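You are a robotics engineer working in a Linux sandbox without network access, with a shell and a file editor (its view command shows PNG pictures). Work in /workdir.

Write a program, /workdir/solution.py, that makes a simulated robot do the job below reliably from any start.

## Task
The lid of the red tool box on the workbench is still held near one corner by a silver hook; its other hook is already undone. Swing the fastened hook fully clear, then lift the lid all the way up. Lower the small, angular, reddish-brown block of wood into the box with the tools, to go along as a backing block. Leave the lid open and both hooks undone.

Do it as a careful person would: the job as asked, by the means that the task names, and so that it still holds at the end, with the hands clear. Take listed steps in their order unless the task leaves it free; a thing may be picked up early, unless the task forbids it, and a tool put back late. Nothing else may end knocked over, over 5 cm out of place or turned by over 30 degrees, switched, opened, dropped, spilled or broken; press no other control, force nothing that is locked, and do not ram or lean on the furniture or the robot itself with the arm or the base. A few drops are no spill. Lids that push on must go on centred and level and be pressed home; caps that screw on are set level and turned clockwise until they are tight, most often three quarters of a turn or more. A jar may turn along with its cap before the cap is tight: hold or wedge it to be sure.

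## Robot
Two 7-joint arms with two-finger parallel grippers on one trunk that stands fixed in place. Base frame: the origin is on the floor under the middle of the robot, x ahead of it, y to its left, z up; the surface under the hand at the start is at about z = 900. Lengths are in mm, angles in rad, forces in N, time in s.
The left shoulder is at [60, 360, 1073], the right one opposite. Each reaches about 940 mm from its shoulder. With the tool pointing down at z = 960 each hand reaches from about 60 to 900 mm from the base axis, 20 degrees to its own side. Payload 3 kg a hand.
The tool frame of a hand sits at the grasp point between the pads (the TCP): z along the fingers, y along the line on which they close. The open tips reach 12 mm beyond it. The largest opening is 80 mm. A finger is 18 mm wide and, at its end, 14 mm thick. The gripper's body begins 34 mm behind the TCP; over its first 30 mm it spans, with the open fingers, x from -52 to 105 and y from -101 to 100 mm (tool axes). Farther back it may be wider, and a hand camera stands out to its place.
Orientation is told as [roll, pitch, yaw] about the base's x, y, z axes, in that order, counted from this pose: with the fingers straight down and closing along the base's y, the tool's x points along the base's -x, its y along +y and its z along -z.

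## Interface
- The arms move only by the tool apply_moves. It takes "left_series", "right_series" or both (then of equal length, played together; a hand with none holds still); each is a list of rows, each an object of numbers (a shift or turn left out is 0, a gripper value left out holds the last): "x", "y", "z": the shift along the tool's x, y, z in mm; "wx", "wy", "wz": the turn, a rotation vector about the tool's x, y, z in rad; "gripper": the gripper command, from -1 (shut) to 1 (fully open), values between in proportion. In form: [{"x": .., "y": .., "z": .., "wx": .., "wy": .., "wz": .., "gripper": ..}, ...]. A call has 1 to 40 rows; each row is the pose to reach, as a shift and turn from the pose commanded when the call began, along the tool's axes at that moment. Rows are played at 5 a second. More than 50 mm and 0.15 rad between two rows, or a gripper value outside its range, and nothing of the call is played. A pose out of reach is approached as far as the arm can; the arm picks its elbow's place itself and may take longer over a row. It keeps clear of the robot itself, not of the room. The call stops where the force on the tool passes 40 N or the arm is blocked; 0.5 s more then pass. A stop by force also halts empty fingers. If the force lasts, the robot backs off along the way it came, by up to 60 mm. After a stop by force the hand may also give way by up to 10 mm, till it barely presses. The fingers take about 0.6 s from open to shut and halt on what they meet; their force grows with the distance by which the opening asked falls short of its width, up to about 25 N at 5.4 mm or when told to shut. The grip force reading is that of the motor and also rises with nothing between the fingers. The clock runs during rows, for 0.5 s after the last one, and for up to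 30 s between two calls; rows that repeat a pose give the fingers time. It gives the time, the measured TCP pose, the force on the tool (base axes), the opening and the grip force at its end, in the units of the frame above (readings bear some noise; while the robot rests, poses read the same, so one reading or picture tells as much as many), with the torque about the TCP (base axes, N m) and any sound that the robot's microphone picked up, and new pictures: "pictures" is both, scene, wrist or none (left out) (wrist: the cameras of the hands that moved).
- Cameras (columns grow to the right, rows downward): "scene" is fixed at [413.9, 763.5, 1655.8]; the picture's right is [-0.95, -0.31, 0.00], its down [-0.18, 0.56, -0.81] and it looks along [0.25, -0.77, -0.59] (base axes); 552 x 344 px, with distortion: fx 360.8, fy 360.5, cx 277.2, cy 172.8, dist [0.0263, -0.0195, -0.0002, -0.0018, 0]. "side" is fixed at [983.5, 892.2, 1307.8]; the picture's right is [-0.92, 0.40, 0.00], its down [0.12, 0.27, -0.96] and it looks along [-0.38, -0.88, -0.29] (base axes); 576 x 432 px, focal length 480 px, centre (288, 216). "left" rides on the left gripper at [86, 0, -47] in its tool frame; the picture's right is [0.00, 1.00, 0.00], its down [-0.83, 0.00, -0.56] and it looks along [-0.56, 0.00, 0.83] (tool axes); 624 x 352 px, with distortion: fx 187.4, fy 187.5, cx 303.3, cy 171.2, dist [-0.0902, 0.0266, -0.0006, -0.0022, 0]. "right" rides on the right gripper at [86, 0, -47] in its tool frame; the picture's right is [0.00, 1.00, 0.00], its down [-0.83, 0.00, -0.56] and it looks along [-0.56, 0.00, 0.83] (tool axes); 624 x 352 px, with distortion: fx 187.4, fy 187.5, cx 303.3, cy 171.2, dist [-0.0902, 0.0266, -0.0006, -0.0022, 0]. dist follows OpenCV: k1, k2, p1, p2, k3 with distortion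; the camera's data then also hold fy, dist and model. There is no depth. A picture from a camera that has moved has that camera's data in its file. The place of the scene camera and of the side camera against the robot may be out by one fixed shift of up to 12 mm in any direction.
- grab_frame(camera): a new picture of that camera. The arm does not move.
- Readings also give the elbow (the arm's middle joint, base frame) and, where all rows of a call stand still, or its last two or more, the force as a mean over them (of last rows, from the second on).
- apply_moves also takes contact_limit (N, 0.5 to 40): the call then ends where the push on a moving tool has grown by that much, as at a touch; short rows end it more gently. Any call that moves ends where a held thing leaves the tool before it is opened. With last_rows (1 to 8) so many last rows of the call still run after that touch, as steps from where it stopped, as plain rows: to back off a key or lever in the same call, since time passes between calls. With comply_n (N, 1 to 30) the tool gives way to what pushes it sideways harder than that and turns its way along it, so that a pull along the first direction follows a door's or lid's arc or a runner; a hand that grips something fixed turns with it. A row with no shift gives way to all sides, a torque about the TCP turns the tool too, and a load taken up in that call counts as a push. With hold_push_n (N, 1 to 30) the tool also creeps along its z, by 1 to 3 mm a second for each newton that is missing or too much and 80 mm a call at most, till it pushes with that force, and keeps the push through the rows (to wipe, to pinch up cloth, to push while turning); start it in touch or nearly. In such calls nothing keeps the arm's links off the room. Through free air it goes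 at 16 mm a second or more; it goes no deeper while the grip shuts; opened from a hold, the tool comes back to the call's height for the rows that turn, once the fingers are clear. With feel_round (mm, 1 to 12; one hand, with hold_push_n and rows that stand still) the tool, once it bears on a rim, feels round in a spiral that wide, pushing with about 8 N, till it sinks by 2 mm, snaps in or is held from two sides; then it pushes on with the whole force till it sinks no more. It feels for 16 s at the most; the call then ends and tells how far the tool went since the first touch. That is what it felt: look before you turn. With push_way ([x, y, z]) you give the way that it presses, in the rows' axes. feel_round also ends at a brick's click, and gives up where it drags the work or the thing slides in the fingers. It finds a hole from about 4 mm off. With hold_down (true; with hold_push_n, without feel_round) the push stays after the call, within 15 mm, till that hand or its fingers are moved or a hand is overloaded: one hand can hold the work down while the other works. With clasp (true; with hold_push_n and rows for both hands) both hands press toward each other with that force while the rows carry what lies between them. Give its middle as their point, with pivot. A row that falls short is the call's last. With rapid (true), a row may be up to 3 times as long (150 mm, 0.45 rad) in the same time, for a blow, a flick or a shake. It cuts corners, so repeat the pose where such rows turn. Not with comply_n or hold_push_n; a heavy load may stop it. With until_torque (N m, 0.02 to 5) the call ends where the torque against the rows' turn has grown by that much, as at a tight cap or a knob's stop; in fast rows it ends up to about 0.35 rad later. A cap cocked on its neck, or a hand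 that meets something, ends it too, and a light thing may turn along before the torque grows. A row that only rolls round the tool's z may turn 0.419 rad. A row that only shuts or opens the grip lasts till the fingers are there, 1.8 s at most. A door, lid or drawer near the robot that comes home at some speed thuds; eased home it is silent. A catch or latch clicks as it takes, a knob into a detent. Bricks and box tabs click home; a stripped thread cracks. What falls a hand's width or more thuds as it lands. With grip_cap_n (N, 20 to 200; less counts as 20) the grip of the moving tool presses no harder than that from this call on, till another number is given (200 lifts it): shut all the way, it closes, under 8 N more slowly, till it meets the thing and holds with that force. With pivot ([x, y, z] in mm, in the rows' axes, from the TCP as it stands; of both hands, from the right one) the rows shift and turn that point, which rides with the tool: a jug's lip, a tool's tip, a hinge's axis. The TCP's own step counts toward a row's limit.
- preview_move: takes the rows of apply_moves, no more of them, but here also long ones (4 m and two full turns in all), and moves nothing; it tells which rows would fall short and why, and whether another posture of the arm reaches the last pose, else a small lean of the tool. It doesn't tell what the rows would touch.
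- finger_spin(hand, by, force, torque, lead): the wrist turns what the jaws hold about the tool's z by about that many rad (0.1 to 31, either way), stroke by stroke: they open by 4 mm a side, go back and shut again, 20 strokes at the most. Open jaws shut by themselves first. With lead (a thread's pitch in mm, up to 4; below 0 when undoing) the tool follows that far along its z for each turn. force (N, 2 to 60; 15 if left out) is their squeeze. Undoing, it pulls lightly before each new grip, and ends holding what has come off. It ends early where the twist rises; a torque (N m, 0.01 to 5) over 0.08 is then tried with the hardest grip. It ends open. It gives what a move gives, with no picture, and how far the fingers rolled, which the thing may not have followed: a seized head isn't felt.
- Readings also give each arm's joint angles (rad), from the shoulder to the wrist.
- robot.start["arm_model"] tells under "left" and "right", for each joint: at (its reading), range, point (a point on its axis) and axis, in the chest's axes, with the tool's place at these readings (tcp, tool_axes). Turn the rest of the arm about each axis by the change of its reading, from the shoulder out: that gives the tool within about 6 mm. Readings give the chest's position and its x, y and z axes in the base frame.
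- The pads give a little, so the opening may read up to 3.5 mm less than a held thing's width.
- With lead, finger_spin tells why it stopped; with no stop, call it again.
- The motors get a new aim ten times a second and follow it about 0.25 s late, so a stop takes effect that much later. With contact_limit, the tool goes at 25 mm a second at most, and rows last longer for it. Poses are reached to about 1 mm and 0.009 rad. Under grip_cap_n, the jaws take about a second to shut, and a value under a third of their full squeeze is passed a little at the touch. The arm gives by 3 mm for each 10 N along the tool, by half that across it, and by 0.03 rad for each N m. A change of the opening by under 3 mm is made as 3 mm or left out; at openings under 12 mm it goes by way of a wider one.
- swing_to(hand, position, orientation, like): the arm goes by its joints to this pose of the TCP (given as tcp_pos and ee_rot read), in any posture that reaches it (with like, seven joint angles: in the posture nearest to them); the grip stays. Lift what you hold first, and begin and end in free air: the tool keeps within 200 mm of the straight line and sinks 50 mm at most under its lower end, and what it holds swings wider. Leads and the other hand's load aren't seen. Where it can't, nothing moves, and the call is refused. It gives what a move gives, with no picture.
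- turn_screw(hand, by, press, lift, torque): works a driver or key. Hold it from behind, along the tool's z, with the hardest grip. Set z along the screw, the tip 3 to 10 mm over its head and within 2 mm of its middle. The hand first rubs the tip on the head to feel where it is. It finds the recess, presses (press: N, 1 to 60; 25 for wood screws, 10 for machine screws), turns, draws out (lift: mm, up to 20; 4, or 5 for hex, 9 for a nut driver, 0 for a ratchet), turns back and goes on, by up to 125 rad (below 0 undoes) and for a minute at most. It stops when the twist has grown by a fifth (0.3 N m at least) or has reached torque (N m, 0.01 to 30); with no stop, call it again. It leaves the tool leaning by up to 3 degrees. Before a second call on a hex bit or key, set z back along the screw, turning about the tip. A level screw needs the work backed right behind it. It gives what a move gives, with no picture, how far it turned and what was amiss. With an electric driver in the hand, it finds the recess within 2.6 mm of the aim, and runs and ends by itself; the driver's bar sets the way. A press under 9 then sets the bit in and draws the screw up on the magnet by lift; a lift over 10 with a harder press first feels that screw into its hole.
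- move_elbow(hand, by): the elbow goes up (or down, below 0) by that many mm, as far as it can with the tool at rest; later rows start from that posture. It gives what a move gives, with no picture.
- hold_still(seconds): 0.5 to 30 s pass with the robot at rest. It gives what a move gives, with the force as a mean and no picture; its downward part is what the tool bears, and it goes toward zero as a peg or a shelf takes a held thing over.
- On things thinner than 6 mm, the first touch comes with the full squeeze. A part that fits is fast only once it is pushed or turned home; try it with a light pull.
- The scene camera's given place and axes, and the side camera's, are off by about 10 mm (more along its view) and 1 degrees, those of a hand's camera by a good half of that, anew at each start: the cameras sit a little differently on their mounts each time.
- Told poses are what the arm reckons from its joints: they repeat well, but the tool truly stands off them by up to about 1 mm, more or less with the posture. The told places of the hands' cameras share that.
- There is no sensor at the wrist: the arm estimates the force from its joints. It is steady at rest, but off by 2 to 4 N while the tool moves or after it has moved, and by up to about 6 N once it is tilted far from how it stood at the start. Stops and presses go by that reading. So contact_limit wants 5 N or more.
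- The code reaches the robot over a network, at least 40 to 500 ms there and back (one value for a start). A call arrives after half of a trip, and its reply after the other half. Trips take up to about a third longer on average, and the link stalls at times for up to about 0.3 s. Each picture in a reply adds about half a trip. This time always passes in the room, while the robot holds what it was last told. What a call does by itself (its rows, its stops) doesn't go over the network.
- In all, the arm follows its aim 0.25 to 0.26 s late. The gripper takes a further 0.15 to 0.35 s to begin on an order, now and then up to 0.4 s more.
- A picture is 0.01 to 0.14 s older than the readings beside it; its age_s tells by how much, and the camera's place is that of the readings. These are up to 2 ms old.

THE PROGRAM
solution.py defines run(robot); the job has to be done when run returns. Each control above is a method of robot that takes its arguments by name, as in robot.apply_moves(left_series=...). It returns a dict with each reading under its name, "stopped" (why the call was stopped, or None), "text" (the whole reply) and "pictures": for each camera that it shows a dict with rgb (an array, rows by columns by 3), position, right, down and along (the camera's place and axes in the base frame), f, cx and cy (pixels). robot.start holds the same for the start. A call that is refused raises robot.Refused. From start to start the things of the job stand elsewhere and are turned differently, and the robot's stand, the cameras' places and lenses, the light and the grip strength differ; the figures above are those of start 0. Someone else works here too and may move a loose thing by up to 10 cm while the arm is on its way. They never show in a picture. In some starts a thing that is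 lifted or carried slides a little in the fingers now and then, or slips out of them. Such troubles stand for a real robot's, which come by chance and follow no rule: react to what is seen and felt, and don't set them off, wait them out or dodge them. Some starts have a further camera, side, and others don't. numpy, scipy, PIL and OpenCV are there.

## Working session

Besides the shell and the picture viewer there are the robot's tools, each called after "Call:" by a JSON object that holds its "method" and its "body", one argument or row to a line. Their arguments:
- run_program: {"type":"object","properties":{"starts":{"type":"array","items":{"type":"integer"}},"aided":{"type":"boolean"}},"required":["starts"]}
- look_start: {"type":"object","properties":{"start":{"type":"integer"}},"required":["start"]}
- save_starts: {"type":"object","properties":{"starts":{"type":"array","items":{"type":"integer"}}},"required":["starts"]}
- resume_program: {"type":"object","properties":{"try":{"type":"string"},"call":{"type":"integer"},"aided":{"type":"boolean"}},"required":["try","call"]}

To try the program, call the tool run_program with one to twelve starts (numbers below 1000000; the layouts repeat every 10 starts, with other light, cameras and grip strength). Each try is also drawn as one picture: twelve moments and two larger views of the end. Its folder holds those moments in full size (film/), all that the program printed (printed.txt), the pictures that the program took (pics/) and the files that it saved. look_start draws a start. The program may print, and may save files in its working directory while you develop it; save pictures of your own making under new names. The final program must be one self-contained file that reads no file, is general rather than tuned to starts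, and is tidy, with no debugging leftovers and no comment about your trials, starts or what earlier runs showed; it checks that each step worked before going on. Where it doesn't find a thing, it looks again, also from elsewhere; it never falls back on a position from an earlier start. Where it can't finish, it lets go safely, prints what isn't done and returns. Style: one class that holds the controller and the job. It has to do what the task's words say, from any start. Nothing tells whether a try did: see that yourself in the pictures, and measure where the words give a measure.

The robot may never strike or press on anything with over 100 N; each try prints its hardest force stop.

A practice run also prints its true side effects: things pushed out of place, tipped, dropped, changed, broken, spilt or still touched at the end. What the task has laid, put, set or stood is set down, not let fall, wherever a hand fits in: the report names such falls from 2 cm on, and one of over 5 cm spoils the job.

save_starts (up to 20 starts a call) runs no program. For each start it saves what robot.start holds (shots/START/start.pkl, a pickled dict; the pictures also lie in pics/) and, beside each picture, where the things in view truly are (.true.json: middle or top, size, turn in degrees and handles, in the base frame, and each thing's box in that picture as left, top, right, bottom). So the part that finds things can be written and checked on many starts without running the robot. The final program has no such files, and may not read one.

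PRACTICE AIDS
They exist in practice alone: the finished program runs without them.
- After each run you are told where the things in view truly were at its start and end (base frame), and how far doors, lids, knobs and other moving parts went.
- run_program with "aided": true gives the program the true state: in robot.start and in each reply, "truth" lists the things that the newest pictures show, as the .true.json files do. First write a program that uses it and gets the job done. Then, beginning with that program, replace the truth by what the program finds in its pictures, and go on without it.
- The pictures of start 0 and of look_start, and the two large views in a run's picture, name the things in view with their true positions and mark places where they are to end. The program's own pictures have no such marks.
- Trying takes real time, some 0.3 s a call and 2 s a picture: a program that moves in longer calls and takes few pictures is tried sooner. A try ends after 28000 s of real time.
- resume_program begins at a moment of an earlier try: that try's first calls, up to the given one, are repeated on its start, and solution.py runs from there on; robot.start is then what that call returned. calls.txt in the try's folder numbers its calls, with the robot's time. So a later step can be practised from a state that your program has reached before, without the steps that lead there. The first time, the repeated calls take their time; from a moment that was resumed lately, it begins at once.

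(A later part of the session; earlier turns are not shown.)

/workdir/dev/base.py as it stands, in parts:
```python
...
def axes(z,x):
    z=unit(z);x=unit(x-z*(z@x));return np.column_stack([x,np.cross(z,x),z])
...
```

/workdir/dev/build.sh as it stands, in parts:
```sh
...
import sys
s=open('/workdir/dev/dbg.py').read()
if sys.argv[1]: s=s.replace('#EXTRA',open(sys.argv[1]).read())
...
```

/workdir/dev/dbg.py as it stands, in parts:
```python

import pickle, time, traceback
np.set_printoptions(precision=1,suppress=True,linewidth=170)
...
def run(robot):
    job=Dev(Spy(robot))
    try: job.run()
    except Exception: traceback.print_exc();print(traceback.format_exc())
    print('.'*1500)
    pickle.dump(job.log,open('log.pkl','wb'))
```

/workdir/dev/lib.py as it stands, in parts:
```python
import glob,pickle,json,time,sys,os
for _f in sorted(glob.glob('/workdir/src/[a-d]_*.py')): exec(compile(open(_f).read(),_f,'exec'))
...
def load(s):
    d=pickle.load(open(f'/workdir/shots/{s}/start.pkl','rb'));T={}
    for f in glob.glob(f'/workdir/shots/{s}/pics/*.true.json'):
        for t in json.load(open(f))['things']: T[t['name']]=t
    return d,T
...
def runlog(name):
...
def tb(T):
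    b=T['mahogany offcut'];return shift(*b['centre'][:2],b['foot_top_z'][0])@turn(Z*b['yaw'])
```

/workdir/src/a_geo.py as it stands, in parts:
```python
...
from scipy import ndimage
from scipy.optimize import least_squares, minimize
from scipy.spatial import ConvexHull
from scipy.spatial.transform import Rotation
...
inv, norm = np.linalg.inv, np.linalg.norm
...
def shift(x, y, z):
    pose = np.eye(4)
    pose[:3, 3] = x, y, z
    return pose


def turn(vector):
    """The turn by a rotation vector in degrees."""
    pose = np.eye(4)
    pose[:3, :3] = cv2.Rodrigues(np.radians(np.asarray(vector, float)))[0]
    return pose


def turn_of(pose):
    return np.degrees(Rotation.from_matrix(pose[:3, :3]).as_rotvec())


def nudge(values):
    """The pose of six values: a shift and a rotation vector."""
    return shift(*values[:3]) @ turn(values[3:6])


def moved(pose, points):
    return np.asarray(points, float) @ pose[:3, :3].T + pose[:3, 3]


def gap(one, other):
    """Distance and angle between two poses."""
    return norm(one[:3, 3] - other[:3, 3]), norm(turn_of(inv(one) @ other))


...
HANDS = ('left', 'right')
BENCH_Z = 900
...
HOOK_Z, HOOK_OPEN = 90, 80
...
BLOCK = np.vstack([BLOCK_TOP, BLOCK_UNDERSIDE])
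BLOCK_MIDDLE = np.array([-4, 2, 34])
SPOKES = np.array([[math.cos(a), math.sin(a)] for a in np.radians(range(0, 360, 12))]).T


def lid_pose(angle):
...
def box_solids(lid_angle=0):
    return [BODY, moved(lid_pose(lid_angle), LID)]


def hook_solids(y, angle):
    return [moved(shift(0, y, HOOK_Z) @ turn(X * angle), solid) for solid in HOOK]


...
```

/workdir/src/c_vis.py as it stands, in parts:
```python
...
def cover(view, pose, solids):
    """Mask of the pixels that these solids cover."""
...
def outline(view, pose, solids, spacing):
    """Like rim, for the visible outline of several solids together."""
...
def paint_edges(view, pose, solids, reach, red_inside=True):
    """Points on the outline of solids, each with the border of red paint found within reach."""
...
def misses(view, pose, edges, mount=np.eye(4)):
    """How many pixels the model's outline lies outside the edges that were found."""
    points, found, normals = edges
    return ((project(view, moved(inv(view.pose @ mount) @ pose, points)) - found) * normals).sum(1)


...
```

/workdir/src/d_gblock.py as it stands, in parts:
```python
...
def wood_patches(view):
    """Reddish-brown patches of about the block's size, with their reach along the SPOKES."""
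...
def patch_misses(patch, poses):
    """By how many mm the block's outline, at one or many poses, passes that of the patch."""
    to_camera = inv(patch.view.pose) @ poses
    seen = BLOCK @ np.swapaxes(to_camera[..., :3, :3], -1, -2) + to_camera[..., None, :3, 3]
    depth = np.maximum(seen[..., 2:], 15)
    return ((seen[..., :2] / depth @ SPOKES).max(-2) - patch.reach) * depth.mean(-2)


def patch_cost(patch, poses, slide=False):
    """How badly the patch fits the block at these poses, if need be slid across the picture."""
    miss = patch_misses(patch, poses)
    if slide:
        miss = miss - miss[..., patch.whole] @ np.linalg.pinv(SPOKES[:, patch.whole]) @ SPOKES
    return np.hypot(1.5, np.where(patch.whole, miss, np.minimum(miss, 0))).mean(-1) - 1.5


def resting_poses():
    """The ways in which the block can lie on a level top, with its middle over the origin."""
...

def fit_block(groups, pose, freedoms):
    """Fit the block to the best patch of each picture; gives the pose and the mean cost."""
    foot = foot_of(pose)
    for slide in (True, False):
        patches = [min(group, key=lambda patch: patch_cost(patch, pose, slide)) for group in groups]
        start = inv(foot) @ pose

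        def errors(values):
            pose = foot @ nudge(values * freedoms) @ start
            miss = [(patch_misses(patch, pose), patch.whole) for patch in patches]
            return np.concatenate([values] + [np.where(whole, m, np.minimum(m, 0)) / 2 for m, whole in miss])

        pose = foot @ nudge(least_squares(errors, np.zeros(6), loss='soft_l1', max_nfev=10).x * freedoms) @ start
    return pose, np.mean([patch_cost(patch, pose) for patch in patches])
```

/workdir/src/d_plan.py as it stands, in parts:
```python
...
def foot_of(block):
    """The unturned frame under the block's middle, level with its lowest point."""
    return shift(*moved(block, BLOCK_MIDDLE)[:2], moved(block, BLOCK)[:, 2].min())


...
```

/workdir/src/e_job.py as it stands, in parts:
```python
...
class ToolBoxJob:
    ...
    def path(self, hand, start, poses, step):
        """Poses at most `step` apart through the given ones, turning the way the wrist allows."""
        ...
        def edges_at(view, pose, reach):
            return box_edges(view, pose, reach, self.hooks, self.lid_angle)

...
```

```bash
cd /workdir; cat > src/d_fit.py <<'E'
# ---------------------------------------------------------------- measuring the box

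def settle(errors, values, tolerance, rounds=4):
    """Small values that make the errors small; errors beyond the tolerance count little."""
    units = np.eye(len(values))
    for _ in range(rounds):
        miss = errors(values)
        slopes = np.array([errors(values + 1e-3 * unit) - miss for unit in units]) / 1e-3
        weighted = slopes * 0.3 / (tolerance ** 2 + miss ** 2)
        values = values - np.linalg.solve(weighted @ slopes.T + units, weighted @ miss + values)
    return values


def box_edges(view, box, reach, hooks, lid_angle=0):
    """Edges of the box in one picture, with those of the hooks where they show large."""
    edges = [paint_edges(view, box, box_solids(lid_angle), reach)]
    eye = moved(inv(box), view.pose[:3, 3])
    for y, angle in hooks.items():
        if reach <= 6 and eye[0] < -170 and norm(eye - (-120, y, HOOK_Z)) < 220:
            edges.append(paint_edges(view, box, hook_solids(y, angle), min(reach, 3), False))
    return tuple(map(np.vstack, zip(*edges)))


def calibrate(views, box, hooks, reaches):
    """Fit the box and how each camera sits on its mount.

    Gives the box's pose, the mounts and, for each picture, the share of edges that fit.
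    """
    cameras = sorted({view.camera for view in views})
    spreads = [50, 50, 0.5, 10]
    for camera in cameras:
        spreads += [5, 5, 10, 0.4, 0.4, 0.4, 0.2] if camera in HANDS else [8, 8, 16, 0.8, 0.8, 0.8, 0.2]
    values = np.zeros(len(spreads))

    def model(values):
        values = values * spreads
        settings = dict(zip(cameras, values[4:].reshape(-1, 7)))
        return (box @ nudge([*values[:3], 0, 0, values[3]]),
                {camera: nudge(setting) for camera, setting in settings.items()},
                {camera: setting[6] for camera, setting in settings.items()})

    def errors(values):
        pose, mounts, bloom = model(values)
        return [misses(view, pose, found, inv(view.pose) @ view.told @ mounts[view.camera])
                + bloom[view.camera] for view, found in zip(views, edges)]

    for reach in reaches:
        edges = [box_edges(view, model(values)[0], reach, hooks) for view in views]
        values = settle(lambda v: np.concatenate(errors(v)), values, max(0.5, reach / 8))
        pose, mounts, _ = model(values)
        for view in views:
            view.pose = view.told @ mounts[view.camera]
    return pose, mounts, [np.sum(abs(miss) < 1.2) / (len(miss) + 5) for miss in errors(values)]


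def refine(views, pose, edges_at, spreads, reaches):
    """Fit a pose to edges, by a shift and a turn of about these spreads along the base's axes."""
    centre, start, values = shift(*pose[:3, 3]), pose, np.zeros(6)

    def model(values):
        return centre @ nudge(values * spreads) @ inv(centre) @ start

    def errors(values):
        return np.concatenate([misses(view, model(values), found) for view, found in zip(views, edges)])

    for reach in reaches:
        edges = [edges_at(view, model(values), reach) for view in views]
        values = settle(errors, values, max(0.5, reach / 8))
    return model(values), np.sum(abs(errors(values)) < 1.2)


def stray_paint(view, box, lid_angle):
    """How much red shows just outside the box's outline, as a share of the red inside it."""
    away = ndimage.distance_transform_edt(~cover(view, box, box_solids(lid_angle)))[view.paint]
    return np.sum((away > 3) & (away < 20)) / (np.sum(away == 0) + 500)


E
python3 - <<'E'
p='/workdir/src/d_gblock.py';s=open(p).read()
s=s[:s.index('def fit_block')]
s+='''def fit_block(groups, pose, spreads):
    """Fit the block to the best patch of each picture; gives the pose and each picture's cost."""
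    foot, start, values = foot_of(pose), pose, np.zeros(6)

    def model(values):
        return foot @ nudge(values * spreads) @ inv(foot) @ start

    def errors(values):
        found = [(patch_misses(patch, model(values)), patch.whole) for patch in patches]
        return np.concatenate([np.where(whole, miss, np.minimum(miss, 0)) for miss, whole in found])

    for slide, tolerance in (True, 5), (False, 1.5):
        patches = [min(group, key=lambda patch: patch_cost(patch, pose, slide)) for group in groups]
        values = settle(errors, values, tolerance)
        pose = model(values)
    return pose, np.array([patch_cost(patch, pose) for patch in patches])


def patches_near(views, point, distance):
    """The patches round this point, as one group for each picture that has any."""
    groups = [[patch for patch in view.patches if norm((patch.point - point)[:2]) < distance] for view in views]
    return [group for group in groups if group]


def block_sightings(views):
    """Where the pictures show something like the block, the likeliest first.

    Each sighting has a merit, a point, its groups of patches and the resting poses that suit best.
    """
    lying = np.array([turn(Z * heading) @ pose for pose in resting_poses() for heading in range(0, 360, 15)])
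    patches = [patch for view in views for patch in view.patches]
    for patch in patches:
        patch.costs = patch_cost(patch, shift(*patch.point[:2], BENCH_Z) @ lying, slide=True)
    sightings = []
    for seed in sorted(patches, key=lambda patch: patch.costs.min()):
        if seed.costs.min() < 2 and all(norm(seed.point - other.point) > 40 for other in sightings):
            groups = patches_near(views, seed.point, 40)
            merits = sum(1 / (1 + np.min([patch.costs for patch in group], axis=0)) for group in groups)
            sightings.append(SimpleNamespace(merit=merits.max(), point=seed.point, groups=groups,
                                             poses=shift(*seed.point[:2], BENCH_Z) @ lying[np.argsort(-merits)[:8]]))
    return sorted(sightings, key=lambda sighting: -sighting.merit)


def trace_block(views, pose, spreads):
    """Fit the block to edges; gives the pose and the share of its outline that lies on them."""
    pose, count = refine(views, pose, wood_edges, np.minimum(spreads, 4), (3, 2))
    return pose, count / (sum(len(outline(view, pose, [BLOCK], 3)[0]) for view in views) + 1)


def measure_block(views):
    """The pose of the block if these near pictures agree on one, lying flat or leaning."""
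    fits = []
    for sighting in block_sightings(views)[:2]:
        if len(sighting.groups) == len(views):
            for pose, (spreads, doubt) in itertools.product(sighting.poses, [(LYING, 0), (LEANING, 0.25)]):
                pose, costs = fit_block(sighting.groups, pose, spreads)
                fits.append((costs.mean() + doubt, pose, spreads))
    traced = []
    for cost, pose, spreads in sorted(fits, key=lambda fit: fit[0])[:4]:
        pose, share = trace_block(views, pose, spreads)
        if cost < 2 and share > 0.65 and -8 < foot_of(pose)[2, 3] - BENCH_Z < 100:
            traced.append((cost - 2 * share, pose))
    return min(traced, key=lambda fit: fit[0], default=(0, None))[1]


def follow_block(view, block):
    """The block's pose measured anew in a picture, or None if it isn't where it was."""
    groups = patches_near([view], moved(block, BLOCK_MIDDLE), 35)
    if not groups:
        return None
    pose, costs = fit_block(groups, block, SETTLED)
    pose, share = trace_block([view], pose, SETTLED)
    return pose if costs[0] < 2 and share > 0.6 and np.less(gap(pose, block), 12).all() else None


'''
open(p,'w').write(s)
p='/workdir/src/a_geo.py';s=open(p).read()
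s=s.replace('''.T
''','''.T
LYING, LEANING, SETTLED = np.array([(20, 20, 2, 0.2, 0.2, 15), (20, 20, 10, 15, 15, 15), (8, 8, 1, 0.3, 0.3, 8)])
''',1) if False else s.replace("range(0, 360, 12))]).T\n","range(0, 360, 12))]).T\nLYING, LEANING, SETTLED = np.array([(20, 20, 2, 0.2, 0.2, 15), (20, 20, 10, 15, 15, 15), (8, 8, 1, 0.3, 0.3, 8)])\n")
s=s.replace('import least_squares, minimize','import minimize')
open(p,'w').write(s)
p='/workdir/dev/lib.py';s=open(p).read()
s=s.replace('import glob,','from scipy.optimize import least_squares\nimport glob,')
s+='''def recal(name):
    log=runlog(name);S=[l for l in log if l['stage']=='survey' and l['box'] is not None];V=[l['v'] for l in S]
    f=f'/tmp/recal_{name}.pkl'
    if not os.path.exists(f):
        for v in V: v.pose=v.told
        box,m,_=calibrate(V,S[-1]['box'],{},(24,12,6,3));box,m,_=calibrate(V,box,{-100:0,100:80},(3,2));pickle.dump(m,open(f,'wb'))
    m=pickle.load(open(f,'rb'))
    for l in log: l['v'].pose=l['v'].told@m[l['cam']]
    return log
def six(A,B=None):
    E=A if B is None else inv(A)@B;return np.r_[E[:3,3],turn_of(E)]
'''
open(p,'w').write(s)
p='/workdir/dev/dbg.py';s=open(p).read()
s=s.replace('import pickle, time','from scipy.optimize import least_squares\nimport pickle, time').replace("    print('.'*1500)\n","")
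open(p,'w').write(s)
E
cd dev; cat > t10.py <<'E'
from lib import *
for r in sys.argv[1:]:
    log=recal(r);i=0
    for l in log:
        if l['stage'] in('find_block','pick','free_spots','set_down'): l['v'].patches=wood_patches(l['v'])
    for i,l in enumerate(log):
        v=l['v']
        if l['stage'] not in('find_block','pick','free_spots','set_down'): continue
        T=l['truth'];B=tb(T);tilt=T['mahogany offcut']['tilt']
        if l['stage']=='find_block' and l['cam']=='scene':
            V=[k['v'] for k in log[i-1:i+2] if k['stage'] in('find_block','free_spots')]
            S=block_sightings(V);print(r[-2:],i,'sight',[(round(s.merit,1),int(norm((s.point-moved(B,BLOCK_MIDDLE))[:2]))) for s in S[:4]])
        if l['stage']=='find_block' and l['cam'] in HANDS and log[i-1]['cam']==l['cam']:
            t=time.process_time();q=measure_block([log[i-1]['v'],v]);print(r[-2:],i,'measure',None if q is None else six(B,q),tilt,f'{time.process_time()-t:.1f}s')
        if l['stage']=='pick':
            q=follow_block(v,B@nudge([2,-2,0,0,0,2]));print(r[-2:],i,'   follow',None if q is None else six(B,q))
E
python3 t10.py 008_start20 008_start21 010_start22 010_start23 010_start24 010_start25 | sed 's/np.float64//g'
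```

```text
20 26 sight [((1.2), 16)]
20 29 measure [ 0.09 -3.21  2.06  0.    0.   -0.09] 0 0.9s
20 30    follow [-0.77 -2.75  1.69  0.23  0.17 -0.35]
20 31    follow [-0.76 -2.81  1.62  0.26  0.17 -0.55]
20 37 sight [((0.4), 700)]
21 20 sight [((0.7), 6), ((0.5), 606), ((0.4), 386)]
21 23 measure [-2.54  0.51  2.52  2.18  1.77  0.32] 0 1.2s
21 24    follow [-0.42 -1.23  2.84  0.26  0.12 -0.6 ]
21 25    follow [-0.89 -1.71  2.49  0.06  0.43 -0.53]
21 31 sight [((0.6), 191), ((0.5), 30), ((0.4), 556)]
22 20 sight [((1.1), 8), ((0.4), 502)]
22 23 measure [-0.81  0.89 -0.61  2.18  2.84  0.54] 0 0.8s
22 24    follow [-0.18  1.25  0.96  0.15 -0.14 -0.65]
22 25    follow [-0.19  1.12  0.74  0.07 -0.1  -0.55]
22 27 sight [((1.5), 6), ((0.4), 511), ((0.4), 490)]
22 30 measure [ 0.11  0.2  -0.68  0.01  0.1  -0.19] 0 1.2s
22 31    follow [-0.55  1.44  0.76  0.08 -0.1  -0.55]
22 32    follow [-0.53  1.5   0.24 -0.01 -0.07 -0.45]
22 34 sight [((1.5), 6), ((0.5), 167), ((0.4), 526)]
22 37 measure [-0.09  0.19 -0.62  0.01  0.09 -0.  ] 0 1.3s
22 38    follow [ 1.81 -0.76  1.29  0.22  0.04 -0.87]
22 39    follow [ 1.86 -0.78  0.71  0.27  0.1  -1.03]
22 45 sight [((0.5), 28), ((0.4), 440), ((0.3), 189)]
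23 21 sight [((1.2), 15), ((0.4), 233), ((0.4), 430), ((0.3), 359)]
23 24 measure [ 0.29 -1.18  0.08  0.    0.03 -0.19] 0 0.9s
23 25    follow [ 0.15 -1.94  0.23  0.25  0.04 -0.43]
23 26    follow [-0.22 -1.73 -0.34  0.35  0.14 -0.37]
23 32 sight [((0.5), 0), ((0.5), 173), ((0.4), 272), ((0.3), 412)]
23 35 measure [ 0.1   0.22 -1.29  0.08  0.04 -0.47] 0 0.7s
23 36    follow [-0.06  2.2  -0.45  0.19  0.09 -0.15]
23 37    follow [-0.13  2.44 -0.98  0.18  0.15 -0.34]
23 43 sight [((0.4), 26), ((0.4), 241)]
24 20 sight [((1.7), 8), ((0.4), 774), ((0.4), 613), ((0.3), 768)]
24 23 measure [-0.99  0.37 -2.12 -0.07  0.02 -0.72] 0 0.9s
24 24    follow [ 0.3   0.35 -0.59  0.02  0.02 -0.44]
24 25    follow [ 0.52  0.35 -0.2  -0.14  0.05 -0.76]
24 31 sight [((1.4), 2), ((0.8), 490), ((0.5), 1070)]
24 34 measure [-0.24 -0.2  -1.91 -0.12  0.03 -0.05] 0 0.8s
24 35    follow [-0.22 -1.16 -0.4   0.08 -0.07 -0.37]
24 36    follow [-0.07 -1.65 -0.91  0.16 -0.15 -0.25]
24 42 sight [((0.3), 13)]
25 21 sight [((2.1), 3), ((0.6), 345), ((0.5), 190), ((0.4), 1146)]
25 24 measure [ 0.7  -2.79 -1.02  0.04  0.02 -0.06] 0 0.8s
25 25    follow [ 0.5  -3.01 -0.06  0.3   0.23 -0.61]
25 26    follow [-0.95 -2.58 -0.65 -0.19  0.17 -1.08]
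25 28 sight [((0.7), 5), ((0.4), 1154)]
25 31 measure [-0.31 -1.41 -2.23  0.04  0.03  0.3 ] 0 0.9s
25 32    follow [ 0.77 -2.56 -0.29  0.23  0.14 -0.78]
25 33    follow [-0.75 -2.35 -0.69 -0.26  0.13 -1.24]
25 39 sight [((0.9), 3), ((0.4), 1141)]
25 42 measure [ 1.09 -1.12 -1.93  0.48  0.67 -0.47] 0 0.7s
25 43    follow [ 0.24  0.77 -0.37  0.12  0.04 -0.38]
25 44    follow [ 0.02  0.97 -0.94  0.11  0.07 -0.26]
25 50 sight [((0.4), 401)]
```

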